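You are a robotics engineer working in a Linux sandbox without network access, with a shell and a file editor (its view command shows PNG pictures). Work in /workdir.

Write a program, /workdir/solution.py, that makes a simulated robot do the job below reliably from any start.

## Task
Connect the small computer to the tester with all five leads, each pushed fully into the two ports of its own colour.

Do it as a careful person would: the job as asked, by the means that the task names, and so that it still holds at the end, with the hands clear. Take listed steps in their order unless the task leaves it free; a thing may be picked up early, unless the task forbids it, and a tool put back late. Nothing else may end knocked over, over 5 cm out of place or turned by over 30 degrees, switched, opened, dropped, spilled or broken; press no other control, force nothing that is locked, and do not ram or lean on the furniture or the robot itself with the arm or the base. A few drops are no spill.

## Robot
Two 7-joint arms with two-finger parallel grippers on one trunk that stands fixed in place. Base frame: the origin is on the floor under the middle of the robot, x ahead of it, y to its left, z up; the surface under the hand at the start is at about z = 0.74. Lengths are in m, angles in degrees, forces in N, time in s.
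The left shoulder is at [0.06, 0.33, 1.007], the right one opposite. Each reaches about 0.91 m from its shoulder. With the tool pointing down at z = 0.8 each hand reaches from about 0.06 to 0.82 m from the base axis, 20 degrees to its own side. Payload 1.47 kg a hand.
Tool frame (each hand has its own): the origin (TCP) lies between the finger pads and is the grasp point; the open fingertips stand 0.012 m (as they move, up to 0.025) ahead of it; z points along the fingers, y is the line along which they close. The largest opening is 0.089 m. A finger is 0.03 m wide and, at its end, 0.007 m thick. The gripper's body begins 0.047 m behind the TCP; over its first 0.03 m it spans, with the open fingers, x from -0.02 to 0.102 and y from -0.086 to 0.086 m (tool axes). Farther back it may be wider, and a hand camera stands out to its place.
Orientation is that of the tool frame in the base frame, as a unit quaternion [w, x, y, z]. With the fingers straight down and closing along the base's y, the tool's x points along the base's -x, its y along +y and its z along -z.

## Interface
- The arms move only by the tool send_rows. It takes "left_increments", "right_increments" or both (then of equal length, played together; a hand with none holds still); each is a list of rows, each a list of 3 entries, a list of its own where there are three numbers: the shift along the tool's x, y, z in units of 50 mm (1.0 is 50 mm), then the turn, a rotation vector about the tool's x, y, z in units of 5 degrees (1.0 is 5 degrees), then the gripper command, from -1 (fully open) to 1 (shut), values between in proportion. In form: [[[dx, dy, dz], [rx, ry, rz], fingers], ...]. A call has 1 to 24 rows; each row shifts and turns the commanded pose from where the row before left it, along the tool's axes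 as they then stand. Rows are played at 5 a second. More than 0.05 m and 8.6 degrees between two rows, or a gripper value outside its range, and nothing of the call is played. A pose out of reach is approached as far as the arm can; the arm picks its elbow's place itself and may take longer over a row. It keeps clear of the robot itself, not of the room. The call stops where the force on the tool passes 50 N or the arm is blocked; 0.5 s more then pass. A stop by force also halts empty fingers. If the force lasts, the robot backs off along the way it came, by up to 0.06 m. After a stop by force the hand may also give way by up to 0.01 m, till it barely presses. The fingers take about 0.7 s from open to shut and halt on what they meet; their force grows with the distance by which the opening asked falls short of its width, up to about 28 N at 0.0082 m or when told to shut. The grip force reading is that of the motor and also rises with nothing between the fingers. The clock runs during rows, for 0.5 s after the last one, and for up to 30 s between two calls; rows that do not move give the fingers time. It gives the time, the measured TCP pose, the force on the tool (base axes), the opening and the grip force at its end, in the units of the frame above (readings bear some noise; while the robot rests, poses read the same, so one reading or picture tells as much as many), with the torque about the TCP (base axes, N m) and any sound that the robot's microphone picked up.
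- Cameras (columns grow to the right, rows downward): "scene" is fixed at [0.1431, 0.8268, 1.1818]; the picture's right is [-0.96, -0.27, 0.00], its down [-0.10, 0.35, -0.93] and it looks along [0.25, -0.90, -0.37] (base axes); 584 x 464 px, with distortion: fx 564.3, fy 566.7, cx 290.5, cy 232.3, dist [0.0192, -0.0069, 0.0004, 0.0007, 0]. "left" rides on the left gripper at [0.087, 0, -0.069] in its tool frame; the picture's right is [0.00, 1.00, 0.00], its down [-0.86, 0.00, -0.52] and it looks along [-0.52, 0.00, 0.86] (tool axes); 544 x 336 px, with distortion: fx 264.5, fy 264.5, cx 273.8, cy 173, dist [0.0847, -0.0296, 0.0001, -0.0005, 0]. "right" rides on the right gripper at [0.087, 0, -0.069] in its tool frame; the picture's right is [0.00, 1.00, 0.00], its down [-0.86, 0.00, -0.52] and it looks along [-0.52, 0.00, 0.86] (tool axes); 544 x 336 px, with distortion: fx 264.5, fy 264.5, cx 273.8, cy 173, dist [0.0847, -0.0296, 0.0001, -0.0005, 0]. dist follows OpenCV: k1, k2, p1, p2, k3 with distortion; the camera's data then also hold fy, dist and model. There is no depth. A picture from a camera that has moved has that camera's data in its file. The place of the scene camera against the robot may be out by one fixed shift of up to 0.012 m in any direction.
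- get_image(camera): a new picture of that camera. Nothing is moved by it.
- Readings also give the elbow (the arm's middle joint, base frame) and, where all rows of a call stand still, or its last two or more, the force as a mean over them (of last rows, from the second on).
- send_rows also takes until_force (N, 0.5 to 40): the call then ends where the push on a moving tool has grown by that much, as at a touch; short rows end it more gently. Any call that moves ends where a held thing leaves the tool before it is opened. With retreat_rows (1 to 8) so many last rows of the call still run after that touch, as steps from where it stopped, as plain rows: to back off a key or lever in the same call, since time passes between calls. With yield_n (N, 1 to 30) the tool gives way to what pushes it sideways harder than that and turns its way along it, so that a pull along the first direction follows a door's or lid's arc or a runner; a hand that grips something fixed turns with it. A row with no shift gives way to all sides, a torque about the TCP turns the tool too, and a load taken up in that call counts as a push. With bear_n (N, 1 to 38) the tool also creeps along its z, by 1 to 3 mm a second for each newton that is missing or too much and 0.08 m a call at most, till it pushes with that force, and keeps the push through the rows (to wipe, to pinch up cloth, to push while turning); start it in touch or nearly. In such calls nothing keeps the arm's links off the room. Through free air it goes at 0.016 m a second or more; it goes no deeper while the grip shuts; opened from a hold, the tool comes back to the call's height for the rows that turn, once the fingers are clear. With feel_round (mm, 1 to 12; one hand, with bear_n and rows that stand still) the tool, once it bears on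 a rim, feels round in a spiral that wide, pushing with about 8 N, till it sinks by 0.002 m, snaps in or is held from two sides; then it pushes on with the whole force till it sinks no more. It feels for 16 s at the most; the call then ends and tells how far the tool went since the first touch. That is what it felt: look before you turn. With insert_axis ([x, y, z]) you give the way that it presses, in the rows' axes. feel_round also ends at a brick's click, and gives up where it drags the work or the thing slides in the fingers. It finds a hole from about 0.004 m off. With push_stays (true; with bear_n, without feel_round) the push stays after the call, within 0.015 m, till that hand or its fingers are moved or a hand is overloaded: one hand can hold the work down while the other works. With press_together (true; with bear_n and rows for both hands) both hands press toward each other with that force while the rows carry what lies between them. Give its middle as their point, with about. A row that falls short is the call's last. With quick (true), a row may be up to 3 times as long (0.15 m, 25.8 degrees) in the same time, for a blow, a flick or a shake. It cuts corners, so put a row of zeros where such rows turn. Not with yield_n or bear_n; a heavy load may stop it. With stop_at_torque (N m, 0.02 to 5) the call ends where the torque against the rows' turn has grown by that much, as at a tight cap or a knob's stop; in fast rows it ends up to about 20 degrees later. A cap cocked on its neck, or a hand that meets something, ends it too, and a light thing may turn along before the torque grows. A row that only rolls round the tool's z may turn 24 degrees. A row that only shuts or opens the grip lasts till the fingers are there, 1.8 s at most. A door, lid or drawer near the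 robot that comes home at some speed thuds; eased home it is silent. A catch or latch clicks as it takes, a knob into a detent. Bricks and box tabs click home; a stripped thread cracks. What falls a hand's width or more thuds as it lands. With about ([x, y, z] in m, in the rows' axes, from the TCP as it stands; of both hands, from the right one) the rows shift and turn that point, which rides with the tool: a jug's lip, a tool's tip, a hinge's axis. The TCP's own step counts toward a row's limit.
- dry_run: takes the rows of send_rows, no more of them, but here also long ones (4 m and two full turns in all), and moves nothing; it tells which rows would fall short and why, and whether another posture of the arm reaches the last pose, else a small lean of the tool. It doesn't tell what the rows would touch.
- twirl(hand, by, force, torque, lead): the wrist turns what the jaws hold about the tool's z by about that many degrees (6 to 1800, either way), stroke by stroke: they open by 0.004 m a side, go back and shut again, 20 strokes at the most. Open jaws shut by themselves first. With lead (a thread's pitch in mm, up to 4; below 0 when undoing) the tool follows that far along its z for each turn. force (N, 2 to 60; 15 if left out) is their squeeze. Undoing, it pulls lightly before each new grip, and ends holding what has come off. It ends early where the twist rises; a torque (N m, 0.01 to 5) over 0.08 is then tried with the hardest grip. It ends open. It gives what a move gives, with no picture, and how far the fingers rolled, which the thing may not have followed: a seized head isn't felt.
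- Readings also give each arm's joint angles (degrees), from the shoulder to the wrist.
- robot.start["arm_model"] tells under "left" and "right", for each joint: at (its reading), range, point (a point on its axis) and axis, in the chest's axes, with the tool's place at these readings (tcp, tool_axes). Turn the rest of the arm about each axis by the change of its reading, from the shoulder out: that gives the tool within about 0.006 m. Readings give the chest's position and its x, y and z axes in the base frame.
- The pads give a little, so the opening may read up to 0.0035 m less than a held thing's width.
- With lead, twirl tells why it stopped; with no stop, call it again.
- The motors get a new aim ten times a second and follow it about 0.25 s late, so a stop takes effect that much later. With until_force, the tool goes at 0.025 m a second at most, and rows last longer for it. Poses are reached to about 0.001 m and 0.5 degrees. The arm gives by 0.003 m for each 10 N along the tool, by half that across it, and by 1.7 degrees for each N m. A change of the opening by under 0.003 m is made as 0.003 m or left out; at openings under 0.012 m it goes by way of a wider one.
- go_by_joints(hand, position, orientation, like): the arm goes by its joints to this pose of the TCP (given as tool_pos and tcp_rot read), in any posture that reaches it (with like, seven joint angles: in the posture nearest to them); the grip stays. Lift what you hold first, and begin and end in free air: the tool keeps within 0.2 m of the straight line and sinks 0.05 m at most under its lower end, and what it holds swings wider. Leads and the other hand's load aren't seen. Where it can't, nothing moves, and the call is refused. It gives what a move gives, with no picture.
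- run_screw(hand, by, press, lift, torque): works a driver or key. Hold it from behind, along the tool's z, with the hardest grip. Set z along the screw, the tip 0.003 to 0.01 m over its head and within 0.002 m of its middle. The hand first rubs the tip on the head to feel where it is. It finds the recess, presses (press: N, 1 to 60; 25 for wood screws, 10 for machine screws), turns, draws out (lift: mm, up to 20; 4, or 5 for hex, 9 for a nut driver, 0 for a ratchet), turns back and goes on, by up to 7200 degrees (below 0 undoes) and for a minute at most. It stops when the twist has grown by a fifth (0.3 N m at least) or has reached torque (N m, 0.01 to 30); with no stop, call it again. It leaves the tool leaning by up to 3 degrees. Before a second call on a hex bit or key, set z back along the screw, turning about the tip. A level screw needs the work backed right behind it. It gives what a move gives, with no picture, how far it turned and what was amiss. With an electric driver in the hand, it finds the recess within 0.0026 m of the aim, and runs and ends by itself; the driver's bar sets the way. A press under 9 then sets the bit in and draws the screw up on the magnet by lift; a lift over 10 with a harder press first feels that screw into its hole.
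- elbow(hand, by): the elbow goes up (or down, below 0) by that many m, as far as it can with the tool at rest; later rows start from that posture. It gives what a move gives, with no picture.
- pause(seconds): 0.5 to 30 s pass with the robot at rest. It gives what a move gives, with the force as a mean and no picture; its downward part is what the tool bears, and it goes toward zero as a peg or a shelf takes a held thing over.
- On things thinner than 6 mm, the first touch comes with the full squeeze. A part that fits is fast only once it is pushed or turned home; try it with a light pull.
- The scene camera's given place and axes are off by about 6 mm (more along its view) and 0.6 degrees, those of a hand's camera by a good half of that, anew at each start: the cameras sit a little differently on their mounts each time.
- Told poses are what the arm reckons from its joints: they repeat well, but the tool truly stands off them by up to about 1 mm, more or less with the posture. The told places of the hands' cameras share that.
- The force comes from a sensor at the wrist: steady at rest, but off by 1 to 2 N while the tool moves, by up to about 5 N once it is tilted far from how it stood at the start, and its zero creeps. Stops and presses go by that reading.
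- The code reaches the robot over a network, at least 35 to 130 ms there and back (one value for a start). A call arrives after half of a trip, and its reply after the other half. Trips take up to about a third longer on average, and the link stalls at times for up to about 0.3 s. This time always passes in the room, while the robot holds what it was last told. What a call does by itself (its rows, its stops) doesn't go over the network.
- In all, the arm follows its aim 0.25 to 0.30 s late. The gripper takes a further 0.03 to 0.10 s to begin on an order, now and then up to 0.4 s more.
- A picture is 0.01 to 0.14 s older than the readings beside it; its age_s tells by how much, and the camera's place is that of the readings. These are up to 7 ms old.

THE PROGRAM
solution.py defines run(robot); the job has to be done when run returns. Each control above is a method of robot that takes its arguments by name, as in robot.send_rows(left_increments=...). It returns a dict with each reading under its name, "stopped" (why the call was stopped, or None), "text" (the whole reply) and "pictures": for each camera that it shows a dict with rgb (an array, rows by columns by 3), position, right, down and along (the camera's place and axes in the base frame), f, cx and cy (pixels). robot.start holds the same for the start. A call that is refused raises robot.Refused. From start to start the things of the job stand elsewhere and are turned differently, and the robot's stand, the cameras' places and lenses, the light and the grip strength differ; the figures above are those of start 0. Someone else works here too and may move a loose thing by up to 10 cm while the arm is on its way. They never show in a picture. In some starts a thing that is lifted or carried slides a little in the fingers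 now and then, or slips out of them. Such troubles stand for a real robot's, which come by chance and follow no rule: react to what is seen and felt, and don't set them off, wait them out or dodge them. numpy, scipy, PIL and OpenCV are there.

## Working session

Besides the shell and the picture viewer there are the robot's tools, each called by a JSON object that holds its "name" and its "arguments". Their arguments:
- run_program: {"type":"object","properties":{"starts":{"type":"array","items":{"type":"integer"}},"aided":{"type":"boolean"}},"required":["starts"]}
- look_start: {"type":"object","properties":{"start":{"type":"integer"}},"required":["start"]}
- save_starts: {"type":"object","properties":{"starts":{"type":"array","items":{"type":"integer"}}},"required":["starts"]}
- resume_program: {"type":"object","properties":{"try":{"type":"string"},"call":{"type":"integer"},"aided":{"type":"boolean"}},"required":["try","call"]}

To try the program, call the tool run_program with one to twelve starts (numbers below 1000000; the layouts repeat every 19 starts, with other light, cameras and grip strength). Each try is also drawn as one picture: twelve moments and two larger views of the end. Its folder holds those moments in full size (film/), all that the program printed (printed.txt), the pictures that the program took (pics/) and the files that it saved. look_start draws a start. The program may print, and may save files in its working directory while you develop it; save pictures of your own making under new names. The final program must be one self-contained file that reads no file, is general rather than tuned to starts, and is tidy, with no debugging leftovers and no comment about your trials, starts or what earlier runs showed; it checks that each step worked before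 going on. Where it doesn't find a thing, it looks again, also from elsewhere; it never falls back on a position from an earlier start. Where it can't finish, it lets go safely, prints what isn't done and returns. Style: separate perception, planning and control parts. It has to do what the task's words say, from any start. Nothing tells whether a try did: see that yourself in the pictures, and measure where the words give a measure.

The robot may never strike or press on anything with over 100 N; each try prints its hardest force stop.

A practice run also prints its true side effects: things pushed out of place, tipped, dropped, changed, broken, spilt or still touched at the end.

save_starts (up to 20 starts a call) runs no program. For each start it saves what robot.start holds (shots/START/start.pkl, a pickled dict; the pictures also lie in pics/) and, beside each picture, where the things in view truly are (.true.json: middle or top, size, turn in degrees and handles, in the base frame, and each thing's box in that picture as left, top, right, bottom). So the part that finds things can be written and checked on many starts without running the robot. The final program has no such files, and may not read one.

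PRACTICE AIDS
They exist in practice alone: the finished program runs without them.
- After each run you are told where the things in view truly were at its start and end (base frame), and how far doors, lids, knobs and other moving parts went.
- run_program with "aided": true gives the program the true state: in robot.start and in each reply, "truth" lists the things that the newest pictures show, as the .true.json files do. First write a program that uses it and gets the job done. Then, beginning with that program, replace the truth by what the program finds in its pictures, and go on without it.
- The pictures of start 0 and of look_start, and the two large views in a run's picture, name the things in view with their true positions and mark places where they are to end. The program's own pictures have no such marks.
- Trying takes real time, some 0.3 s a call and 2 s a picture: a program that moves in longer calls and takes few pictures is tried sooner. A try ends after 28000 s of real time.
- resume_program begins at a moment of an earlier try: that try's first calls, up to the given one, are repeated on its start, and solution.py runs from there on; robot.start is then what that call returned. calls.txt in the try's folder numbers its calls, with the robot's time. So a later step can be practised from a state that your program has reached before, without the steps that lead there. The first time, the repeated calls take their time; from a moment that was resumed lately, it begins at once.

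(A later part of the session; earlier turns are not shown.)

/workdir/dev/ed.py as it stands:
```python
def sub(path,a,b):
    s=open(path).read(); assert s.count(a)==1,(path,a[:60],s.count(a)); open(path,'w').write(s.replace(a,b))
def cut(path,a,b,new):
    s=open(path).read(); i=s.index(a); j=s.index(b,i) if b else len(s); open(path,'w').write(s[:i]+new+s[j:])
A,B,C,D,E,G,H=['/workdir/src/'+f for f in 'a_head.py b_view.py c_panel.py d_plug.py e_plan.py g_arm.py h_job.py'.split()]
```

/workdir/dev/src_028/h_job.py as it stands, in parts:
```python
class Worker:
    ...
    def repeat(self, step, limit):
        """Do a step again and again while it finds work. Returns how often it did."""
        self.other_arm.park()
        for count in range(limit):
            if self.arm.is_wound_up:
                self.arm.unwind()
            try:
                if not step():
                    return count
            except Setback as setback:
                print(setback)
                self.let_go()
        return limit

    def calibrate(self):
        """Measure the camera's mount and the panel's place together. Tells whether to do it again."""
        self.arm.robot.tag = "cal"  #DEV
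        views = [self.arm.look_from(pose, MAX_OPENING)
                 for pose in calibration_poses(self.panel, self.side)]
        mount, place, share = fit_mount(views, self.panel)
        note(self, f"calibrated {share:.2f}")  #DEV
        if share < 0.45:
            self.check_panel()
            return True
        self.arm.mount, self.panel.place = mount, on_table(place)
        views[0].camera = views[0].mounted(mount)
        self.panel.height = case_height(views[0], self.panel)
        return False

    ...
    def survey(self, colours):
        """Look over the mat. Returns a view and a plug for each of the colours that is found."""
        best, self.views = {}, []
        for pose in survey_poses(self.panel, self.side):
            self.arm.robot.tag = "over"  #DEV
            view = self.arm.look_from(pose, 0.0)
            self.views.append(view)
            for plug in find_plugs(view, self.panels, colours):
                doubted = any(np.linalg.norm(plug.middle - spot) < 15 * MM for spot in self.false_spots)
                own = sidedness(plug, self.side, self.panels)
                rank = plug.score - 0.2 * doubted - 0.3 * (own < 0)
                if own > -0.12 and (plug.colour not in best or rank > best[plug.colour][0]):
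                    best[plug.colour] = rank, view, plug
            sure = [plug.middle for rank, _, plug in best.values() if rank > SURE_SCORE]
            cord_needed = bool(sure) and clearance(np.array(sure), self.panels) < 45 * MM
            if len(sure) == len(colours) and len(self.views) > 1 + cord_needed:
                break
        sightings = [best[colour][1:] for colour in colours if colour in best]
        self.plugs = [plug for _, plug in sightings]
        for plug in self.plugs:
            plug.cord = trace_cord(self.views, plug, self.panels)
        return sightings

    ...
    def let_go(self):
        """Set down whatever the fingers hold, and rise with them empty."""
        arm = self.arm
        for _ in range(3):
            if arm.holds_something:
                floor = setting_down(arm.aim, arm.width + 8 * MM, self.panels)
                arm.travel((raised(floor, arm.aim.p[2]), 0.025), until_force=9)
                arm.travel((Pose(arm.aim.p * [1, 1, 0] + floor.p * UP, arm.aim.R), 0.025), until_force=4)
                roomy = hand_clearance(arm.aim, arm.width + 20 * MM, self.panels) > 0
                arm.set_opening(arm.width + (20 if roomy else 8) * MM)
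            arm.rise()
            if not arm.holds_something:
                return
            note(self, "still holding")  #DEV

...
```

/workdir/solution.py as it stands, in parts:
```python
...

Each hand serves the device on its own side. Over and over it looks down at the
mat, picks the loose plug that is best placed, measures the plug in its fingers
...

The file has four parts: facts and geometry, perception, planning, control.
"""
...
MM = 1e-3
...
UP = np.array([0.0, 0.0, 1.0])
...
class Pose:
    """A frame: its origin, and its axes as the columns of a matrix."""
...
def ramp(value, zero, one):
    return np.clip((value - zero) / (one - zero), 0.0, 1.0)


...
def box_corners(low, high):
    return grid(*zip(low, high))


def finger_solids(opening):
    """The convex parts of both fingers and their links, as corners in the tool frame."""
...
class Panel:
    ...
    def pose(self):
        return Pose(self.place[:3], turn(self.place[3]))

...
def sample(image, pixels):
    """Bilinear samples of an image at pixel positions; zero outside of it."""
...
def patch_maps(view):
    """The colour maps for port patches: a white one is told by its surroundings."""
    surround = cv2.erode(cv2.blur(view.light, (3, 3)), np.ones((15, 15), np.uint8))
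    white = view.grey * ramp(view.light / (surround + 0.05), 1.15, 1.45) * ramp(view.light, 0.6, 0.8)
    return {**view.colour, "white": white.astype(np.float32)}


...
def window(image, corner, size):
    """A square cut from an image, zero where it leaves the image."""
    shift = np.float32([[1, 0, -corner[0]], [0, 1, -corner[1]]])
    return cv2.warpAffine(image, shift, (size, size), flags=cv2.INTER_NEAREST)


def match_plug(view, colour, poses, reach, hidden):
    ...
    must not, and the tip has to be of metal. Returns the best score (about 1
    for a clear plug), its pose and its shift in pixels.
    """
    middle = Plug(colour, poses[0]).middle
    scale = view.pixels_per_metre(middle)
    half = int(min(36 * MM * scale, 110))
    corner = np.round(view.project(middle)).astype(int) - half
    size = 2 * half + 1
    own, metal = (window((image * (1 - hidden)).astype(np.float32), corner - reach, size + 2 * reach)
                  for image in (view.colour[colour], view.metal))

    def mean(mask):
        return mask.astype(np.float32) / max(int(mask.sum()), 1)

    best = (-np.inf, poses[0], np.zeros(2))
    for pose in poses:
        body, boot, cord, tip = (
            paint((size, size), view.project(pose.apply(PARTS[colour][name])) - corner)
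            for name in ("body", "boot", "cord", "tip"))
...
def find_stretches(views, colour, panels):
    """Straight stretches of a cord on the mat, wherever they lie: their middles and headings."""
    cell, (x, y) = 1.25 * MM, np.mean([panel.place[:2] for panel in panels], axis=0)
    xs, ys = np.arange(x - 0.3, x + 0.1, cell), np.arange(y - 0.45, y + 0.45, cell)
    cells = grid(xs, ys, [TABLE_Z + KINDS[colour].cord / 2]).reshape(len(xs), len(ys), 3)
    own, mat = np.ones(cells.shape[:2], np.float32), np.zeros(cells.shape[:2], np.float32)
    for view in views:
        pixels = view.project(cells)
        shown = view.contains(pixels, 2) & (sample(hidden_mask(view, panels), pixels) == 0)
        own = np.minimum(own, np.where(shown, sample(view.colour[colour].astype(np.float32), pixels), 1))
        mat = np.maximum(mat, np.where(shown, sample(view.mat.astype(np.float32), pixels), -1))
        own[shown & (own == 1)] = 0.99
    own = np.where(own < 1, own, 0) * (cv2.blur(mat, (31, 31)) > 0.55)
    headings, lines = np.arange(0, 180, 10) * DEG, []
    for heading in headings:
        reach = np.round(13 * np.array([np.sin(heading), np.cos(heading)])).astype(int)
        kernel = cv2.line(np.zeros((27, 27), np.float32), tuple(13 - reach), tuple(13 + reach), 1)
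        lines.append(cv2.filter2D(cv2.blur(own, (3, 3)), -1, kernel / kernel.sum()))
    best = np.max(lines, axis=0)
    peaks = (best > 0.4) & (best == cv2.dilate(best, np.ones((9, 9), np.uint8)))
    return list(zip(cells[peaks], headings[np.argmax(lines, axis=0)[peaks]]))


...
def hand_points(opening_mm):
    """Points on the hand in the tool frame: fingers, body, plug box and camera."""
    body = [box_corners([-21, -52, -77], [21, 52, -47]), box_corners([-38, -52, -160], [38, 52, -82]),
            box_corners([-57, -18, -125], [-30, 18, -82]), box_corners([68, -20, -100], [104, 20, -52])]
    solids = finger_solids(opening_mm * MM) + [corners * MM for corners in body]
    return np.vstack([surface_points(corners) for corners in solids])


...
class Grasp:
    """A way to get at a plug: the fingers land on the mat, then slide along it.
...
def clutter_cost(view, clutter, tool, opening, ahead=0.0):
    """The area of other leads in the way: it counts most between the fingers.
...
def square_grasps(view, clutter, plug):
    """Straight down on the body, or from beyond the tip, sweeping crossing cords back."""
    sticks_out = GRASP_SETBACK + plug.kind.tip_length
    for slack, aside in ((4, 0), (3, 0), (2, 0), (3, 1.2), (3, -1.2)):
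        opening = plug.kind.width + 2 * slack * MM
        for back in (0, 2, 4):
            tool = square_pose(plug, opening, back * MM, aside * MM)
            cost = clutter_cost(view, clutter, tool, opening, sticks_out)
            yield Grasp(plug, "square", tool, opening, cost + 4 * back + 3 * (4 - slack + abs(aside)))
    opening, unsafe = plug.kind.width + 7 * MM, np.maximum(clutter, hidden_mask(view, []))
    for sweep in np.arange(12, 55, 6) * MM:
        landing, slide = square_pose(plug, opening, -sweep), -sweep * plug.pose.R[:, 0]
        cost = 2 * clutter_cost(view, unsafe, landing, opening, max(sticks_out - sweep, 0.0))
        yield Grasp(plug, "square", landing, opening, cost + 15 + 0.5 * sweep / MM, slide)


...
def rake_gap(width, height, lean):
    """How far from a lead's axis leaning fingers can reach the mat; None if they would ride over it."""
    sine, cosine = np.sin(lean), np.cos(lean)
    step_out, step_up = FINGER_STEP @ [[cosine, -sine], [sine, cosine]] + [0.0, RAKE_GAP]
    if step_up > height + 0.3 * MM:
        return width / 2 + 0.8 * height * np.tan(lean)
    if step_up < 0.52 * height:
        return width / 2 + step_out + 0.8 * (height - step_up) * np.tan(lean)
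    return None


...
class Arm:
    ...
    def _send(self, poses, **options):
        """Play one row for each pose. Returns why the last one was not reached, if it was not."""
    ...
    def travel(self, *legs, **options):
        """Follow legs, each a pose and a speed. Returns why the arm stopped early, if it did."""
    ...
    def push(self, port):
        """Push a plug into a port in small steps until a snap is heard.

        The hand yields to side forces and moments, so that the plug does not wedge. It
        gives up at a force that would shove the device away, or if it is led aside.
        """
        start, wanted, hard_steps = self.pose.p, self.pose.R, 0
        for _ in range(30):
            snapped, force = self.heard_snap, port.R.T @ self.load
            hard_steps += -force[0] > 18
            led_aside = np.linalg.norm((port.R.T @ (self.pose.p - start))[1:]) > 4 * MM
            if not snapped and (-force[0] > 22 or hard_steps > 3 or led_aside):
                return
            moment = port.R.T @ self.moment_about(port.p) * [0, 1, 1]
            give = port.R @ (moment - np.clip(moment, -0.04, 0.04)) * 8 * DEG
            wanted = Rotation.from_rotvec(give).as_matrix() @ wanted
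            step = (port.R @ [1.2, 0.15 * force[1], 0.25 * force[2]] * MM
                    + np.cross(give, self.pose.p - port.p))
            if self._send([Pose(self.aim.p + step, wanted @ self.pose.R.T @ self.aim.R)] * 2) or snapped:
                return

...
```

```bash
cd /workdir/dev; python - <<'E'
from ed import *
cut(A,'Each hand serves','The file has four parts','''Each hand serves the device on its own side. It calibrates its camera on the port
panel. Then, plug by plug, it looks over the mat, grips the best-placed plug
squarely, sights the port and pushes until the plug snaps in.

A plug that lies awkwardly is first raked, pinched or tugged into the open. The
other hand helps to roll a plug that lies on its side, and to free a cord that is
caught under a device. Before each step and at the end, the hand looks how deep
the plugs sit, and presses home any that stands out.

''')
sub(C,'''    white = view.grey * ramp(view.light / (surround + 0.05), 1.15, 1.45) * ramp(view.light, 0.6, 0.8)
''','''    contrast = view.light / (surround + 0.05)
    white = view.grey * ramp(contrast, 1.15, 1.45) * ramp(view.light, 0.6, 0.8)
''')
sub(D,'''    own, metal = (window((image * (1 - hidden)).astype(np.float32), corner - reach, size + 2 * reach)
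                  for image in (view.colour[colour], view.metal))
''','''    own, metal = (window(image * (1 - hidden), corner - reach, size + 2 * reach)
                  for image in (view.colour[colour], view.metal))
''')
sub(D,'''    return cv2.warpAffine(image, shift, (size, size), flags=cv2.INTER_NEAREST)''','''    return cv2.warpAffine(image.astype(np.float32), shift, (size, size), flags=cv2.INTER_NEAREST)''')
sub(D,'''        own = np.minimum(own, np.where(shown, sample(view.colour[colour].astype(np.float32), pixels), 1))
''','''        seen = sample(view.colour[colour].astype(np.float32), pixels)
        own = np.minimum(own, np.where(shown, seen, 1))
''')
sub(E,'''    body = [box_corners([-21, -52, -77], [21, 52, -47]), box_corners([-38, -52, -160], [38, 52, -82]),
            box_corners([-57, -18, -125], [-30, 18, -82]), box_corners([68, -20, -100], [104, 20, -52])]
    solids = finger_solids(opening_mm * MM) + [corners * MM for corners in body]
''','''    body = (([-21, -52, -77], [21, 52, -47]), ([-38, -52, -160], [38, 52, -82]),
            ([-57, -18, -125], [-30, 18, -82]), ([68, -20, -100], [104, 20, -52]))
    solids = finger_solids(opening_mm * MM) + [box_corners(*box) * MM for box in body]
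''')
sub(E,'''            cost = clutter_cost(view, clutter, tool, opening, sticks_out)
            yield Grasp(plug, "square", tool, opening, cost + 4 * back + 3 * (4 - slack + abs(aside)))
''','''            awkward = 4 * back + 3 * (4 - slack + abs(aside))
            yield Grasp(plug, "square", tool, opening,
                        awkward + clutter_cost(view, clutter, tool, opening, sticks_out))
''')
sub(E,'''"""How far from a lead's axis leaning fingers can reach the mat; None if they would ride over it."""''','''"""How near to a lead's axis leaning fingers can land; None if they would ride over it."""''')
sub(G,'''            if self._send([Pose(self.aim.p + step, wanted @ self.pose.R.T @ self.aim.R)] * 2) or snapped:
''','''            onward = Pose(self.aim.p + step, wanted @ self.pose.R.T @ self.aim.R)
            if self._send([onward] * 2) or snapped:
''')
sub(H,'''"""Measure the camera's mount and the panel's place together. Tells whether to do it again."""''','''"""Measure the camera's mount and the panel's place. Tells whether to do it again."""''')
sub(H,'''                doubted = any(np.linalg.norm(plug.middle - spot) < 15 * MM for spot in self.false_spots)
''','''                doubted = any(np.linalg.norm(plug.middle - spot) < 15 * MM
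                              for spot in self.false_spots)
''')
sub(H,'''                arm.travel((Pose(arm.aim.p * [1, 1, 0] + floor.p * UP, arm.aim.R), 0.025), until_force=4)
''','''                below = Pose(arm.aim.p * [1, 1, 0] + floor.p * UP, arm.aim.R)
                arm.travel((below, 0.025), until_force=4)
''')
sub(H,'''        """Do a step again and again while it finds work. Returns how often it did."""
''','''        """Do a step again and again while it finds work. Returns how often it did.

        A fit that breaks down on a poor picture is a setback like any other.
        """
''')
sub(H,'''            except Setback as setback:
''','''            except (Setback, ValueError, IndexError, cv2.error) as setback:
''')
E
grep -n "window(" ../src/*.py; grep -n "self.drag(" ../src/*.py; tail -c 100 ../src/h_job.py | od -c | tail -3
cat > final.sh <<'E'
#!/bin/bash
# final.sh: solution = src without the development lines
cd /workdir; cat src/*.py | grep -v '#DEV$' > solution.py; python -c "import ast;ast.parse(open('/workdir/solution.py').read())"
E
chmod +x final.sh; ./final.sh; cd ..; grep -n -i "DEV\b\|note(\|\.tag\|\.log\b\|pickle\|open(\|truth" solution.py | head; awk 'length>100' solution.py | wc -l; grep -n -B3 -A3 '^# ====' solution.py | head -80; tail -5 solution.py
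```

```text
../src/d_plug.py:78:def window(image, corner, size):
../src/d_plug.py:96:    own, metal = (window(image * (1 - hidden), corner - reach, size + 2 * reach)
../src/h_job.py:235:        self.drag(*carrying_way(arm.aim, end, self.side, held, self.panels))
../src/h_job.py:290:        self.drag(meeting, force=8)
0000120   d   s       a   r   e       c   o   n   n   e   c   t   e   d
0000140   .   "   )  \n
0000144
253:        logs = np.log(self.rgb + 4)
257:        mat = np.median(few[is_mat], axis=0) if is_mat.sum() > 200 else np.log([70, 120, 106])
454:    darkness = [-np.log(view.light) for view in views]
0
20-from scipy.optimize import least_squares, linear_sum_assignment
21-from scipy.spatial.transform import Rotation
22-
23:# ==============================================================================
24-# Facts and geometry (metres and radians)
25:# ==============================================================================
26-
27-MM = 1e-3
28-DEG = np.pi / 180
--
211-        return self.pose.apply([-BODY_LENGTH / 2, 0.0, 0.0])
212-
213-
214:# ==============================================================================
215-# Perception
216:# ==============================================================================
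217-
218-def sample(image, pixels):
219-    """Bilinear samples of an image at pixel positions; zero outside of it."""
--
811-    return -xs[first + np.argmax(steps[first:first + 9]) + 4] - BODY_LENGTH - 1 * MM
812-
813-
814:# ==============================================================================
815-# Planning
816:# ==============================================================================
817-
818-def looking_at(point, distance, yaw, tilt):
819-    """The tool pose that puts a point in the middle of the hand camera's picture."""
--
1288-    return port.advanced(x=-kind.tip_length - gap, z=above) @ held.inverse()
1289-
1290-
1291:# ==============================================================================
1292-# Control
1293:# ==============================================================================
1294-
1295-class Setback(Exception):
1296-    """A step did not work out; the job goes on from a safe posture."""
    left.park()
    right.park()
    missing = [f"{colour} at the {'tester' if panel.height == TESTER_HEIGHT else 'computer'}"
               for panel in panels for colour in panel.open_ports]
    print(f"Not plugged in: {', '.join(missing)}." if missing else "All five leads are connected.")
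```

{"name": "run_program", "arguments": {"starts": [117,118,119,120,121,123,124,125,126,128,130,131]}}

```text
start 117: the program ran to its end; ended at 639 s after 410 calls; force stops 0; side effects: none; picture: runs/029_start117/film.png
truly, at the start (base frame, m): white keyboard lead middle [0.296, -0.154, 0.742]; white keyboard plug middle [0.263, 0.1, 0.745], turned 7.0 degrees; white keyboard plug middle [0.323, -0.409, 0.745], turned -173.0 degrees; blue video lead middle [0.286, -0.07, 0.743]; blue video plug middle [0.321, 0.172, 0.745], turned -8.0 degrees; blue video plug middle [0.248, -0.313, 0.745], turned 169.0 degrees; red power lead middle [0.3, 0.022, 0.745]; red power plug middle [0.274, 0.275, 0.746], turned 8.0 degrees; red power plug middle [0.287, -0.231, 0.746], turned 179.0 degrees; yellow network lead middle [0.443, 0.058, 0.743]; yellow network plug middle [0.495, 0.301, 0.747], turned -11.0 degrees; yellow network plug middle [0.366, -0.178, 0.747], turned 156.0 degrees; green sound lead middle [0.402, -0.015, 0.743]; green sound plug middle [0.403, 0.248, 0.745], turned 1.0 degrees; green sound plug middle [0.414, -0.276, 0.745], turned -180.0 degrees; small computer middle [0.576, 0.07, 0.779], turned -92.0 degrees
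truly, at the end (base frame, m): white keyboard lead middle [0.36, -0.139, 0.758]; white keyboard plug middle [0.479, -0.017, 0.78], turned -90.0 degrees; white keyboard plug middle [0.491, -0.266, 0.78], turned -91.0 degrees; blue video lead middle [0.39, -0.017, 0.756]; blue video plug middle [0.481, 0.155, 0.78], turned -90.0 degrees; blue video plug middle [0.491, -0.18, 0.779], turned -91.0 degrees; red power lead middle [0.365, -0.031, 0.756]; red power plug middle [0.481, 0.112, 0.78], turned -90.0 degrees; red power plug middle [0.492, -0.137, 0.78], turned -90.0 degrees; yellow network lead middle [0.397, -0.05, 0.758]; yellow network plug middle [0.483, 0.069, 0.78], turned -90.0 degrees; yellow network plug middle [0.493, -0.223, 0.78], turned 89.0 degrees; green sound lead middle [0.398, -0.117, 0.756]; green sound plug middle [0.483, 0.026, 0.78], turned -90.0 degrees; green sound plug middle [0.493, -0.309, 0.78], turned -98.0 degrees; new board middle [0.375, 0.485, 0.759], turned -90.0 degrees
All five leads are connected.

start 118: the program ran to its end; ended at 1729 s after 928 calls; force stops 0; side effects: none; picture: runs/029_start118/film.png
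truly, at the start (base frame, m): white keyboard lead middle [0.382, -0.154, 0.742]; white keyboard plug middle [0.365, 0.105, 0.745], turned 4.0 degrees; white keyboard plug middle [0.399, -0.413, 0.745], turned -176.0 degrees; blue video lead middle [0.431, 0.011, 0.742]; blue video plug middle [0.448, 0.258, 0.745], turned -4.0 degrees; blue video plug middle [0.413, -0.236, 0.745], turned 176.0 degrees; red power lead middle [0.504, -0.176, 0.744]; red power plug middle [0.554, 0.076, 0.746], turned -18.0 degrees; red power plug middle [0.494, -0.434, 0.746], turned 174.0 degrees; yellow network lead middle [0.516, -0.142, 0.743]; yellow network plug middle [0.476, 0.103, 0.747], turned 12.0 degrees; yellow network plug middle [0.579, -0.383, 0.747], turned -163.0 degrees; green sound lead middle [0.51, -0.085, 0.744]; green sound plug middle [0.541, 0.174, 0.745], turned -4.0 degrees; green sound plug middle [0.51, -0.34, 0.746], turned -164.0 degrees; small computer middle [0.67, 0.103, 0.779], turned -86.0 degrees
truly, at the end (base frame, m): white keyboard lead middle [0.435, -0.041, 0.777]; white keyboard plug middle [0.575, 0.011, 0.78], turned -87.0 degrees; white keyboard plug middle [0.461, -0.086, 0.745], turned 6.0 degrees; blue video lead middle [0.465, 0.013, 0.758]; blue video plug middle [0.566, 0.183, 0.78], turned -86.0 degrees; blue video plug middle [0.56, -0.153, 0.78], turned -92.0 degrees; red power lead middle [0.477, -0.028, 0.758]; red power plug middle [0.569, 0.14, 0.78], turned 93.0 degrees; red power plug middle [0.562, -0.11, 0.78], turned 88.0 degrees; yellow network lead middle [0.465, -0.071, 0.757]; yellow network plug middle [0.573, 0.097, 0.78], turned -86.0 degrees; yellow network plug middle [0.561, -0.196, 0.78], turned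 -92.0 degrees; green sound lead middle [0.474, -0.084, 0.759]; green sound plug middle [0.577, 0.054, 0.78], turned -87.0 degrees; green sound plug middle [0.558, -0.282, 0.78], turned 74.0 degrees; new board middle [0.475, 0.485, 0.759], turned -90.0 degrees
something is in the way at the red plug
the other hand missed the white plug
the other hand missed the white plug
the other hand missed the white plug
there is no room for the hand at the white lead
there is no room for the hand at the white lead
there is no room for the hand at the white lead
the right arm fell short: stopped in row 4 (right hand): the force on the tool changed by as much as was asked; the commanded pose now lies on the row's line, as far along as the tool got
the other hand missed the white plug
something is in the way at the white plug
the right arm fell short: stopped in row 5 (right hand): the force on the tool changed by as much as was asked; the commanded pose now lies on the row's line, as far along as the tool got
something is in the way at the white plug
Not plugged in: white at the tester.

start 119: the program ran to its end; ended at 616 s after 399 calls; force stops 0; side effects: none; picture: runs/029_start119/film.png
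truly, at the start (base frame, m): white keyboard lead middle [0.325, -0.136, 0.742]; white keyboard plug middle [0.305, 0.123, 0.745], turned 4.0 degrees; white keyboard plug middle [0.344, -0.394, 0.745], turned -176.0 degrees; blue video lead middle [0.294, 0.022, 0.742]; blue video plug middle [0.306, 0.269, 0.745], turned -3.0 degrees; blue video plug middle [0.282, -0.225, 0.745], turned 177.0 degrees; red power lead middle [0.415, -0.104, 0.742]; red power plug middle [0.38, 0.154, 0.746], turned 8.0 degrees; red power plug middle [0.451, -0.361, 0.746], turned -172.0 degrees; yellow network lead middle [0.417, 0.018, 0.743]; yellow network plug middle [0.378, 0.265, 0.747], turned 9.0 degrees; yellow network plug middle [0.454, -0.229, 0.747], turned -175.0 degrees; green sound lead middle [0.456, -0.027, 0.742]; green sound plug middle [0.443, 0.235, 0.745], turned 3.0 degrees; green sound plug middle [0.467, -0.288, 0.745], turned 177.0 degrees; tester middle [0.621, -0.22, 0.8], turned -91.0 degrees
truly, at the end (base frame, m): white keyboard lead middle [0.405, -0.134, 0.758]; white keyboard plug middle [0.539, -0.006, 0.78], turned -82.0 degrees; white keyboard plug middle [0.521, -0.261, 0.78], turned -91.0 degrees; blue video lead middle [0.421, -0.007, 0.764]; blue video plug middle [0.515, 0.165, 0.78], turned -82.0 degrees; blue video plug middle [0.523, -0.175, 0.78], turned -91.0 degrees; red power lead middle [0.412, -0.04, 0.756]; red power plug middle [0.521, 0.122, 0.78], turned -82.0 degrees; red power plug middle [0.523, -0.132, 0.78], turned -90.0 degrees; yellow network lead middle [0.419, -0.065, 0.755]; yellow network plug middle [0.529, 0.08, 0.78], turned -82.0 degrees; yellow network plug middle [0.524, -0.218, 0.78], turned -91.0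 degrees; green sound lead middle [0.431, -0.12, 0.756]; green sound plug middle [0.535, 0.037, 0.78], turned -82.0 degrees; green sound plug middle [0.523, -0.304, 0.78], turned -91.0 degrees; new board middle [0.425, 0.485, 0.759], turned -90.0 degrees
All five leads are connected.

start 120: the program ran to its end; ended at 823 s after 491 calls; force stops 0; side effects: none; picture: runs/029_start120/film.png
truly, at the start (base frame, m): white keyboard lead middle [0.282, -0.002, 0.742]; white keyboard plug middle [0.291, 0.257, 0.745], turned -2.0 degrees; white keyboard plug middle [0.275, -0.261, 0.745], turned 178.0 degrees; blue video lead middle [0.238, -0.07, 0.742]; blue video plug middle [0.229, 0.176, 0.745], turned -3.0 degrees; blue video plug middle [0.241, -0.316, 0.745], turned 173.0 degrees; red power lead middle [0.398, -0.135, 0.743]; red power plug middle [0.356, 0.119, 0.746], turned 9.0 degrees; red power plug middle [0.43, -0.392, 0.746], turned -173.0 degrees; yellow network lead middle [0.411, -0.059, 0.743]; yellow network plug middle [0.406, 0.185, 0.747], turned 0.0 degrees; yellow network plug middle [0.393, -0.301, 0.747], turned -177.0 degrees; green sound lead middle [0.484, 0.024, 0.742]; green sound plug middle [0.508, 0.285, 0.745], turned -5.0 degrees; green sound plug middle [0.461, -0.237, 0.745], turned 175.0 degrees; tester middle [0.579, -0.217, 0.8], turned -89.0 degrees
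truly, at the end (base frame, m): white keyboard lead middle [0.362, -0.115, 0.756]; white keyboard plug middle [0.476, -0.013, 0.78], turned -95.0 degrees; white keyboard plug middle [0.48, -0.261, 0.779], turned -89.0 degrees; blue video lead middle [0.386, -0.005, 0.766]; blue video plug middle [0.489, 0.158, 0.78], turned -94.0 degrees; blue video plug middle [0.478, -0.175, 0.78], turned -90.0 degrees; red power lead middle [0.378, -0.045, 0.756]; red power plug middle [0.486, 0.115, 0.78], turned -94.0 degrees; red power plug middle [0.478, -0.133, 0.78], turned -88.0 degrees; yellow network lead middle [0.377, -0.073, 0.757]; yellow network plug middle [0.485, 0.072, 0.78], turned -94.0 degrees; yellow network plug middle [0.481, -0.218, 0.78], turned -89.0 degrees; green sound lead middle [0.383, -0.115, 0.76]; green sound plug middle [0.482, 0.029, 0.78], turned -94.0 degrees; green sound plug middle [0.484, -0.304, 0.78], turned -29.0 degrees; new board middle [0.375, 0.485, 0.759], turned -90.0 degrees
something is in the way at the red plug
All five leads are connected.

start 121: the program ran to its end; ended at 1380 s after 805 calls; force stops 0; side effects: none; picture: runs/029_start121/film.png
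truly, at the start (base frame, m): white keyboard lead middle [0.354, 0.006, 0.742]; white keyboard plug middle [0.372, 0.264, 0.745], turned -4.0 degrees; white keyboard plug middle [0.335, -0.253, 0.745], turned 176.0 degrees; blue video lead middle [0.476, -0.064, 0.744]; blue video plug middle [0.479, 0.168, 0.745], turned -24.0 degrees; blue video plug middle [0.512, -0.304, 0.745], turned -177.0 degrees; red power lead middle [0.446, -0.135, 0.744]; red power plug middle [0.506, 0.106, 0.746], turned -31.0 degrees; red power plug middle [0.424, -0.391, 0.746], turned 169.0 degrees; yellow network lead middle [0.436, 0.029, 0.743]; yellow network plug middle [0.454, 0.278, 0.747], turned 0.0 degrees; yellow network plug middle [0.426, -0.221, 0.747], turned 174.0 degrees; green sound lead middle [0.425, 0.057, 0.744]; green sound plug middle [0.41, 0.306, 0.745], turned 5.0 degrees; green sound plug middle [0.494, -0.152, 0.746], turned -120.0 degrees; small computer middle [0.634, 0.065, 0.779], turned -94.0 degrees
truly, at the end (base frame, m): white keyboard lead middle [0.434, -0.095, 0.76]; white keyboard plug middle [0.537, -0.02, 0.78], turned -92.0 degrees; white keyboard plug middle [0.541, -0.258, 0.779], turned -91.0 degrees; blue video lead middle [0.445, -0.009, 0.754]; blue video plug middle [0.541, 0.152, 0.78], turned -91.0 degrees; blue video plug middle [0.541, -0.173, 0.78], turned -90.0 degrees; red power lead middle [0.437, -0.031, 0.763]; red power plug middle [0.54, 0.109, 0.78], turned -89.0 degrees; red power plug middle [0.54, -0.13, 0.78], turned -89.0 degrees; yellow network lead middle [0.446, -0.049, 0.758]; yellow network plug middle [0.54, 0.066, 0.78], turned -91.0 degrees; yellow network plug middle [0.544, -0.215, 0.78], turned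 -90.0 degrees; green sound lead middle [0.442, -0.121, 0.762]; green sound plug middle [0.54, 0.023, 0.78], turned -91.0 degrees; green sound plug middle [0.545, -0.301, 0.78], turned -90.0 degrees; new board middle [0.425, 0.485, 0.759], turned -90.0 degrees
something is in the way at the red plug
the red lead is held back
something is in the way at the red plug
something is in the way at the red plug
the red lead is held back
the fingers do not hold the red plug squarely
the fingers do not hold the red plug squarely
the fingers do not hold the red plug squarely
the fingers do not hold the red plug squarely
the left arm fell short: stopped in row 13 (left hand): the force on the tool changed by as much as was asked; the commanded pose now lies on the row's line, as far along as the tool got
something is in the way at the white port
the white port is empty
All five leads are connected.

start 123: the program ran to its end; ended at 722 s after 435 calls; force stops 0; side effects: none; picture: runs/029_start123/film.png
truly, at the start (base frame, m): white keyboard lead middle [0.308, -0.061, 0.742]; white keyboard plug middle [0.326, 0.198, 0.745], turned -4.0 degrees; white keyboard plug middle [0.289, -0.32, 0.745], turned 176.0 degrees; blue video lead middle [0.338, -0.164, 0.742]; blue video plug middle [0.354, 0.083, 0.745], turned -4.0 degrees; blue video plug middle [0.323, -0.411, 0.745], turned 176.0 degrees; red power lead middle [0.41, -0.05, 0.742]; red power plug middle [0.424, 0.21, 0.746], turned -3.0 degrees; red power plug middle [0.399, -0.31, 0.746], turned 177.0 degrees; yellow network lead middle [0.435, -0.169, 0.743]; yellow network plug middle [0.421, 0.08, 0.747], turned 3.0 degrees; yellow network plug middle [0.445, -0.418, 0.747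], turned -177.0 degrees; green sound lead middle [0.491, -0.109, 0.742]; green sound plug middle [0.469, 0.152, 0.745], turned 5.0 degrees; green sound plug middle [0.515, -0.37, 0.745], turned -175.0 degrees; small computer middle [0.64, 0.025, 0.779], turned -90.0 degrees
truly, at the end (base frame, m): white keyboard lead middle [0.416, -0.173, 0.758]; white keyboard plug middle [0.541, -0.061, 0.78], turned -90.0 degrees; white keyboard plug middle [0.538, -0.304, 0.78], turned -88.0 degrees; blue video lead middle [0.445, -0.057, 0.759]; blue video plug middle [0.541, 0.111, 0.78], turned -90.0 degrees; blue video plug middle [0.534, -0.218, 0.78], turned -88.0 degrees; red power lead middle [0.437, -0.057, 0.757]; red power plug middle [0.541, 0.068, 0.78], turned -90.0 degrees; red power plug middle [0.533, -0.176, 0.78], turned -87.0 degrees; yellow network lead middle [0.437, -0.134, 0.757]; yellow network plug middle [0.543, 0.025, 0.78], turned -89.0 degrees; yellow network plug middle [0.538, -0.262, 0.78], turned -87.0 degrees; green sound lead middle [0.446, -0.169, 0.754]; green sound plug middle [0.543, -0.018, 0.78], turned -90.0 degrees; green sound plug middle [0.542, -0.348, 0.78], turned -88.0 degrees; new board middle [0.425, 0.435, 0.759], turned -90.0 degrees
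the right arm fell short: stopped in row 1 (right hand): the force on the tool changed by as much as was asked; the commanded pose now lies on the row's line, as far along as the tool got
All five leads are connected.

start 124: the program ran to its end; ended at 965 s after 552 calls; force stops 0; side effects: none; picture: runs/029_start124/film.png
truly, at the start (base frame, m): white keyboard lead middle [0.344, 0.075, 0.742]; white keyboard plug middle [0.36, 0.334, 0.745], turned -4.0 degrees; white keyboard plug middle [0.328, -0.184, 0.745], turned 176.0 degrees; blue video lead middle [0.375, -0.117, 0.743]; blue video plug middle [0.372, 0.125, 0.745], turned -3.0 degrees; blue video plug middle [0.398, -0.36, 0.745], turned -177.0 degrees; red power lead middle [0.405, 0.039, 0.743]; red power plug middle [0.39, 0.298, 0.746], turned 3.0 degrees; red power plug middle [0.475, -0.206, 0.749], turned -150.0 degrees; yellow network lead middle [0.466, -0.103, 0.743]; yellow network plug middle [0.464, 0.146, 0.747], turned 0.0 degrees; yellow network plug middle [0.468, -0.353, 0.747], turned -180.0 degrees; green sound lead middle [0.444, 0.106, 0.743]; green sound plug middle [0.411, 0.366, 0.745], turned 7.0 degrees; green sound plug middle [0.481, -0.154, 0.745], turned -171.0 degrees; tester middle [0.624, -0.147, 0.8], turned -90.0 degrees
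truly, at the end (base frame, m): white keyboard lead middle [0.409, -0.052, 0.758]; white keyboard plug middle [0.54, 0.04, 0.78], turned -94.0 degrees; white keyboard plug middle [0.525, -0.19, 0.78], turned -90.0 degrees; blue video lead middle [0.429, 0.055, 0.762]; blue video plug middle [0.541, 0.211, 0.78], turned -90.0 degrees; blue video plug middle [0.525, -0.104, 0.78], turned -90.0 degrees; red power lead middle [0.429, 0.031, 0.755]; red power plug middle [0.541, 0.168, 0.78], turned -90.0 degrees; red power plug middle [0.525, -0.061, 0.78], turned -89.0 degrees; yellow network lead middle [0.44, -0.046, 0.762]; yellow network plug middle [0.542, 0.125, 0.78], turned -88.0 degrees; yellow network plug middle [0.527, -0.146, 0.78], turned -90.0 degrees; green sound lead middle [0.445, -0.04, 0.756]; green sound plug middle [0.543, 0.082, 0.78], turned -90.0 degrees; green sound plug middle [0.527, -0.233, 0.78], turned -90.0 degrees; new board middle [0.425, 0.535, 0.759], turned -90.0 degrees
the red lead is held back
something is in the way at the red plug
the right arm fell short: stopped in row 12 (right hand): the force on the tool changed by as much as was asked; the commanded pose now lies on the row's line, as far along as the tool got
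something is in the way at the green plug
All five leads are connected.

start 125: the program ran to its end; ended at 1585 s after 880 calls; force stops 0; side effects: none; picture: runs/029_start125/film.png
truly, at the start (base frame, m): white keyboard lead middle [0.269, -0.126, 0.742]; white keyboard plug middle [0.241, 0.131, 0.745], turned 14.0 degrees; white keyboard plug middle [0.274, -0.386, 0.745], turned -180.0 degrees; blue video lead middle [0.321, -0.126, 0.742]; blue video plug middle [0.328, 0.12, 0.745], turned 1.0 degrees; blue video plug middle [0.317, -0.374, 0.745], turned 178.0 degrees; red power lead middle [0.328, 0.041, 0.744]; red power plug middle [0.25, 0.284, 0.746], turned 13.0 degrees; red power plug middle [0.365, -0.21, 0.746], turned 178.0 degrees; yellow network lead middle [0.403, -0.008, 0.743]; yellow network plug middle [0.402, 0.242, 0.747], turned 0.0 degrees; yellow network plug middle [0.405, -0.257, 0.747], turned -180.0 degrees; green sound lead middle [0.445, -0.01, 0.742]; green sound plug middle [0.447, 0.252, 0.745], turned 0.0 degrees; green sound plug middle [0.445, -0.272, 0.745], turned 180.0 degrees; small computer middle [0.566, 0.07, 0.779], turned -88.0 degrees
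truly, at the end (base frame, m): white keyboard lead middle [0.357, -0.124, 0.754]; white keyboard plug middle [0.469, -0.016, 0.779], turned -94.0 degrees; white keyboard plug middle [0.474, -0.265, 0.78], turned -89.0 degrees; blue video lead middle [0.34, 0.033, 0.759]; blue video plug middle [0.466, 0.154, 0.78], turned -86.0 degrees; blue video plug middle [0.372, -0.016, 0.75], turned 136.0 degrees; red power lead middle [0.352, -0.004, 0.755]; red power plug middle [0.467, 0.112, 0.78], turned -89.0 degrees; red power plug middle [0.47, -0.136, 0.779], turned -88.0 degrees; yellow network lead middle [0.374, -0.078, 0.754]; yellow network plug middle [0.47, 0.069, 0.78], turned -88.0 degrees; yellow network plug middle [0.475, -0.222, 0.78], turned -87.0 degrees; green sound lead middle [0.38, -0.121, 0.755]; green sound plug middle [0.472, 0.026, 0.78], turned -89.0 degrees; green sound plug middle [0.479, -0.308, 0.78], turned -89.0 degrees; new board middle [0.375, 0.485, 0.759], turned -90.0 degrees
something is in the way at the green plug
the green lead is held back
something is in the way at the blue port
something is in the way at the blue port
the blue port is empty
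the other hand missed the blue plug
something is in the way at the blue plug
the other hand missed the blue plug
the blue lead is held back
something is in the way at the blue plug
something is in the way at the blue plug
the blue lead is held back
something is in the way at the blue plug
something is in the way at the blue plug
something is in the way at the blue plug
something is in the way at the blue plug
something is in the way at the blue plug
Not plugged in: blue at the tester.

start 126: the program ran to its end; ended at 867 s after 507 calls; force stops 0; side effects: none; picture: runs/029_start126/film.png
truly, at the start (base frame, m): white keyboard lead middle [0.392, -0.246, 0.743]; white keyboard plug middle [0.314, 0.002, 0.745], turned 18.0 degrees; white keyboard plug middle [0.456, -0.497, 0.745], turned -167.0 degrees; blue video lead middle [0.354, -0.104, 0.742]; blue video plug middle [0.371, 0.143, 0.745], turned -3.0 degrees; blue video plug middle [0.339, -0.352, 0.745], turned 176.0 degrees; red power lead middle [0.458, -0.182, 0.742]; red power plug middle [0.464, 0.078, 0.746], turned -1.0 degrees; red power plug middle [0.454, -0.441, 0.746], turned 179.0 degrees; yellow network lead middle [0.538, -0.051, 0.743]; yellow network plug middle [0.58, 0.194, 0.747], turned -8.0 degrees; yellow network plug middle [0.509, -0.297, 0.747], turned 179.0 degrees; green sound lead middle [0.53, -0.227, 0.742]; green sound plug middle [0.542, 0.025, 0.745], turned -20.0 degrees; green sound plug middle [0.523, -0.485, 0.745], turned 177.0 degrees; small computer middle [0.666, -0.035, 0.779], turned -86.0 degrees
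truly, at the end (base frame, m): white keyboard lead middle [0.442, -0.246, 0.757]; white keyboard plug middle [0.574, -0.127, 0.78], turned -86.0 degrees; white keyboard plug middle [0.565, -0.365, 0.78], turned -95.0 degrees; blue video lead middle [0.463, -0.116, 0.762]; blue video plug middle [0.562, 0.044, 0.78], turned -85.0 degrees; blue video plug middle [0.571, -0.279, 0.78], turned -96.0 degrees; red power lead middle [0.466, -0.158, 0.757]; red power plug middle [0.565, 0.001, 0.78], turned -86.0 degrees; red power plug middle [0.576, -0.237, 0.78], turned -94.0 degrees; yellow network lead middle [0.464, -0.167, 0.757]; yellow network plug middle [0.57, -0.041, 0.78], turned -86.0 degrees; yellow network plug middle [0.571, -0.323, 0.78], turned -95.0 degrees; green sound lead middle [0.477, -0.232, 0.755]; green sound plug middle [0.573, -0.084, 0.78], turned -86.0 degrees; green sound plug middle [0.564, -0.409, 0.78], turned -95.0 degrees; new board middle [0.475, 0.385, 0.759], turned -90.0 degrees
the green lead is held back
All five leads are connected.

start 128: the program ran to its end; ended at 656 s after 391 calls; force stops 0; side effects: none; picture: runs/029_start128/film.png
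truly, at the start (base frame, m): white keyboard lead middle [0.283, -0.024, 0.743]; white keyboard plug middle [0.308, 0.23, 0.745], turned -2.0 degrees; white keyboard plug middle [0.283, -0.281, 0.745], turned -176.0 degrees; blue video lead middle [0.293, -0.087, 0.744]; blue video plug middle [0.262, 0.156, 0.746], turned 9.0 degrees; blue video plug middle [0.312, -0.33, 0.745], turned 179.0 degrees; red power lead middle [0.356, -0.045, 0.742]; red power plug middle [0.363, 0.214, 0.746], turned -1.0 degrees; red power plug middle [0.351, -0.305, 0.746], turned 179.0 degrees; yellow network lead middle [0.415, 0.002, 0.743]; yellow network plug middle [0.436, 0.246, 0.747], turned -4.0 degrees; yellow network plug middle [0.389, -0.235, 0.747], turned -170.0 degrees; green sound lead middle [0.405, -0.112, 0.743]; green sound plug middle [0.391, 0.148, 0.745], turned 3.0 degrees; green sound plug middle [0.413, -0.374, 0.745], turned -177.0 degrees; small computer middle [0.567, 0.005, 0.779], turned -87.0 degrees
truly, at the end (base frame, m): white keyboard lead middle [0.372, -0.154, 0.758]; white keyboard plug middle [0.473, -0.086, 0.78], turned -87.0 degrees; white keyboard plug middle [0.478, -0.311, 0.78], turned -91.0 degrees; blue video lead middle [0.367, -0.081, 0.761]; blue video plug middle [0.463, 0.085, 0.78], turned -86.0 degrees; blue video plug middle [0.478, -0.225, 0.78], turned -90.0 degrees; red power lead middle [0.371, -0.063, 0.757]; red power plug middle [0.466, 0.042, 0.78], turned -87.0 degrees; red power plug middle [0.479, -0.182, 0.78], turned -90.0 degrees; yellow network lead middle [0.391, -0.093, 0.757]; yellow network plug middle [0.47, 0.0, 0.78], turned -87.0 degrees; yellow network plug middle [0.48, -0.267, 0.78], turned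 -91.0 degrees; green sound lead middle [0.396, -0.162, 0.756]; green sound plug middle [0.473, -0.043, 0.78], turned -87.0 degrees; green sound plug middle [0.48, -0.354, 0.78], turned -82.0 degrees; new board middle [0.375, 0.435, 0.759], turned -90.0 degrees
All five leads are connected.

start 130: the program ran to its end; ended at 596 s after 378 calls; force stops 0; side effects: none; picture: runs/029_start130/film.png
truly, at the start (base frame, m): white keyboard lead middle [0.278, -0.143, 0.742]; white keyboard plug middle [0.268, 0.116, 0.745], turned 2.0 degrees; white keyboard plug middle [0.287, -0.402, 0.745], turned -178.0 degrees; blue video lead middle [0.347, 0.001, 0.743]; blue video plug middle [0.373, 0.248, 0.745], turned -4.0 degrees; blue video plug middle [0.314, -0.244, 0.745], turned 173.0 degrees; red power lead middle [0.342, -0.03, 0.742]; red power plug middle [0.315, 0.225, 0.746], turned 8.0 degrees; red power plug middle [0.369, -0.285, 0.746], turned -175.0 degrees; yellow network lead middle [0.406, -0.094, 0.744]; yellow network plug middle [0.428, 0.147, 0.747], turned -19.0 degrees; yellow network plug middle [0.411, -0.342, 0.747], turned 179.0 degrees; green sound lead middle [0.411, -0.02, 0.743]; green sound plug middle [0.414, 0.24, 0.745], turned -1.0 degrees; green sound plug middle [0.409, -0.28, 0.75], turned -176.0 degrees; small computer middle [0.574, 0.069, 0.779], turned -93.0 degrees
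truly, at the end (base frame, m): white keyboard lead middle [0.35, -0.134, 0.758]; white keyboard plug middle [0.471, -0.012, 0.78], turned -93.0 degrees; white keyboard plug middle [0.479, -0.261, 0.78], turned -89.0 degrees; blue video lead middle [0.383, -0.004, 0.759]; blue video plug middle [0.479, 0.16, 0.78], turned -92.0 degrees; blue video plug middle [0.477, -0.175, 0.78], turned -89.0 degrees; red power lead middle [0.358, -0.02, 0.756]; red power plug middle [0.477, 0.117, 0.78], turned -93.0 degrees; red power plug middle [0.476, -0.132, 0.78], turned -88.0 degrees; yellow network lead middle [0.374, -0.084, 0.756]; yellow network plug middle [0.477, 0.074, 0.78], turned -93.0 degrees; yellow network plug middle [0.48, -0.218, 0.78], turned -89.0 degrees; green sound lead middle [0.396, -0.107, 0.759]; green sound plug middle [0.475, 0.031, 0.78], turned -93.0 degrees; green sound plug middle [0.482, -0.304, 0.78], turned 91.0 degrees; new board middle [0.375, 0.485, 0.759], turned -90.0 degrees
All five leads are connected.

start 131: the program ran to its end; ended at 872 s after 499 calls; force stops 0; side effects: none; picture: runs/029_start131/film.png
truly, at the start (base frame, m): white keyboard lead middle [0.395, 0.004, 0.742]; white keyboard plug middle [0.359, 0.261, 0.745], turned 8.0 degrees; white keyboard plug middle [0.43, -0.253, 0.745], turned -172.0 degrees; blue video lead middle [0.4, -0.185, 0.743]; blue video plug middle [0.408, 0.061, 0.746], turned -2.0 degrees; blue video plug middle [0.388, -0.431, 0.745], turned 177.0 degrees; red power lead middle [0.45, -0.142, 0.742]; red power plug middle [0.446, 0.117, 0.746], turned 1.0 degrees; red power plug middle [0.455, -0.402, 0.746], turned -179.0 degrees; yellow network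 lead middle [0.549, -0.037, 0.743]; yellow network plug middle [0.596, 0.209, 0.747], turned -5.0 degrees; yellow network plug middle [0.495, -0.28, 0.747], turned 169.0 degrees; green sound lead middle [0.559, -0.059, 0.743]; green sound plug middle [0.564, 0.202, 0.745], turned 2.0 degrees; green sound plug middle [0.55, -0.32, 0.745], turned 178.0 degrees; tester middle [0.669, -0.271, 0.8], turned -93.0 degrees
truly, at the end (base frame, m): white keyboard lead middle [0.452, -0.171, 0.759]; white keyboard plug middle [0.583, -0.083, 0.78], turned -89.0 degrees; white keyboard plug middle [0.568, -0.309, 0.78], turned -93.0 degrees; blue video lead middle [0.472, -0.062, 0.765]; blue video plug middle [0.58, 0.089, 0.78], turned -89.0 degrees; blue video plug middle [0.572, -0.223, 0.78], turned -93.0 degrees; red power lead middle [0.455, -0.083, 0.759]; red power plug middle [0.581, 0.046, 0.78], turned -89.0 degrees; red power plug middle [0.574, -0.18, 0.78], turned -93.0 degrees; yellow network lead middle [0.48, -0.135, 0.754]; yellow network plug middle [0.584, 0.003, 0.78], turned -89.0 degrees; yellow network plug middle [0.572, -0.266, 0.78], turned 88.0 degrees; green sound lead middle [0.476, -0.167, 0.756]; green sound plug middle [0.585, -0.04, 0.78], turned -89.0 degrees; green sound plug middle [0.569, -0.352, 0.78], turned 87.0 degrees; new board middle [0.475, 0.435, 0.759], turned -90.0 degrees
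the green lead is held back
the green lead is held back
All five leads are connected.
```

```bash
cd /workdir; ls runs/029_start118 runs/029_start118/pics | head -30; ls runs/029_start118/pics | wc -l; head -c 1500 runs/029_start118/calls.txt; cat runs/029_start118/pics/$(ls runs/029_start118/pics | grep json | tail -1); cat dev/lib.py; cat dev/v1.py
```

```text
runs/029_start118:
calls.txt
film
film.png
pics
printed.txt
solution.py

runs/029_start118/pics:
000_left.json
000_left.png
000_right.json
000_right.png
000_scene.json
000_scene.png
003_left.json
003_left.png
006_left.json
006_left.png
008_left.json
008_left.png
012_right.json
012_right.png
015_right.json
015_right.png
017_right.json
017_right.png
020_right.json
020_right.png
022_right.json
450
1 3.1 s send_rows
2 4.8 s send_rows
3 4.8 s get_image
4 7.5 s send_rows
5 7.5 s get_image
6 11.7 s send_rows
7 11.8 s get_image
8 15.3 s send_rows
9 17.6 s send_rows
10 17.7 s get_image
11 20.4 s send_rows
12 20.4 s get_image
13 23.5 s send_rows
14 23.6 s get_image
15 28.8 s send_rows
16 28.9 s get_image
17 31.8 s send_rows
18 31.8 s get_image
19 35.3 s send_rows
20 39.4 s go_by_joints
21 42.2 s send_rows
22 42.3 s get_image
23 45.1 s send_rows
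24 45.2 s get_image
25 48.6 s send_rows
26 48.7 s get_image
27 52.9 s send_rows
28 52.9 s get_image
29 56.2 s send_rows
30 56.3 s get_image
31 58.9 s send_rows
32 59.0 s get_image
33 62.0 s send_rows
34 62.1 s get_image
35 66.1 s send_rows
36 67.3 s send_rows
37 69.3 s send_rows
38 72.4 s send_rows
39 79.1 s send_rows
40 82.5 s send_rows
41 82.6 s get_image
42 85.9 s send_rows
43 86.0 s get_image
44 88.6 s send_rows
45 88.7 s get_image
46 92.1 s send_rows
47 92.1 s get_image
48 96.2 s send_rows
49 97.5 s send_rows
50 99.7 s send_rows
51 102.6 s send_rows
52 109.3 s send_rows
53 112.3 s send_rows
54 112.4 s get_image
55 115.7 s send_rows
56 115.8 s get_image
57 118.8 s send_rows
58 118.8 s get_image
59 121.6 s send_rows
60 121.7 s get_image
61 123.0 s send_rows
62 124.2 s send_rows
63 126.3 s send_rows
64 127.3 s send_rows
65 136.7 s send_rows
66 136.7 s get_image
67 139.9 s send_rows
68 140.0 s get_image
69 141.3 s send_rows
70 143.5 s send_rows
71 144.5 s send_rows
72 145.6 s send_rows
73 146.6 s send_rows
74 147.6 s send_rows
75 148.{"position": [0.4705, -0.1928, 1.0064], "right": [0.0368, 0.9993, 0.001], "down": [0.946, -0.0352, 0.3224], "along": [0.3222, -0.011, -0.9466], "f": 264.5, "cx": 273.8, "cy": 173.0, "fy": 264.5, "dist": [0.0847, -0.0296, 0.0001, -0.0005, 0], "model": "radial", "age_s": 0.017}import glob, pickle, json, time, sys
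src=''.join(open(f).read() for f in sorted(glob.glob('/workdir/src/*.py')))
open('/tmp/sol_all.py','w').write(src)
sys.path.insert(0,'/tmp')
from sol_all import *
np.set_printoptions(precision=2,suppress=True,linewidth=170)
def start(i): return pickle.load(open(f'/workdir/shots/{i}/start.pkl','rb'))
def truth(i):
    th={}
    for f in glob.glob(f'/workdir/shots/{i}/pics/*.true.json'):
        for t in json.load(open(f))['things']: th[(t['name'],tuple(t['centre']))]=t
    return list(th.values())
def tile(ims,cols,path='/workdir/dev/out/m.png'):
    h=max(i.shape[0] for i in ims); w=max(i.shape[1] for i in ims); rows=(len(ims)+cols-1)//cols
    M=np.zeros((rows*h,cols*w,3),np.uint8)
    for k,i in enumerate(ims): M[k//cols*h:k//cols*h+i.shape[0],k%cols*w:k%cols*w+i.shape[1]]=i
    cv2.imwrite(path,M[...,::-1])
def tcp(r,h):
    w,x,y,z=r[h+'_tcp_rot']; return Pose(np.array(r[h+'_tool_pos']),Rotation.from_quat([x,y,z,w]).as_matrix())
def surveys():
    out={}
    for d in glob.glob('/workdir/runs/00[89]_*')+glob.glob('/workdir/runs/010_*'):
        L=pickle.load(open(d+'/log.pkl','rb'))
        if L[-1]['tag']=='state': out[int(d.split('start')[1])]=L
    return dict(sorted(out.items()))
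def overlay(v,rgb,items,centre,half=36,sc=6,gamma=1):
    c=np.round(v.project(centre)).astype(int)-half
    im=window((255*(np.asarray(rgb)/255)**gamma).astype(np.uint8),c,2*half); im=cv2.resize(im,None,fx=sc,fy=sc,interpolation=cv2.INTER_CUBIC)
    for colour,pose,col in items:
        for part in ('body','boot','tip'):
            q=(v.project(pose.apply(PARTS[colour][part]))-c+.5)*sc-.5
            cv2.polylines(im,[cv2.convexHull(np.round(q).astype(np.int32))],True,col,1)
    return im
def true_pose(x):
    k=KINDS[x['name'].split()[0]]
    return Pose(np.array(x['centre'],float),turn((x['yaw']+90)*DEG)).advanced(x=(BODY_LENGTH-k.tip_length)/2)
from lib import *
# usage: v1.py run cols start:tag[:k] or start:N (first picture at or after call N)
run,cols=sys.argv[1],int(sys.argv[2]); ims=[]
for a in sys.argv[3:]:
    st,tag,*k=a.split(':'); L=[e for e in pickle.load(open(glob.glob(f'../runs/{run}_start{st}')[0]+'/log.pkl','rb')) if 'picture' in e]
    es=[e for e in L if e['n']>=int(tag)][:1] if tag.isdigit() else [e for e in L if e['tag'].startswith(tag)]
    if k: es=[es[int(j)] for j in k[0].split(',')]
    for e in es:
        im=np.ascontiguousarray(e['picture']['rgb'][::-1,::-1] if e['cam']!='scene' else e['picture']['rgb']).copy(); cv2.putText(im,f"{st} {e['n']} {e['cam'][0]} {e['tag']}",(4,330),0,.55,(255,255,0),1); ims.append(im)
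tile(ims,cols)
```

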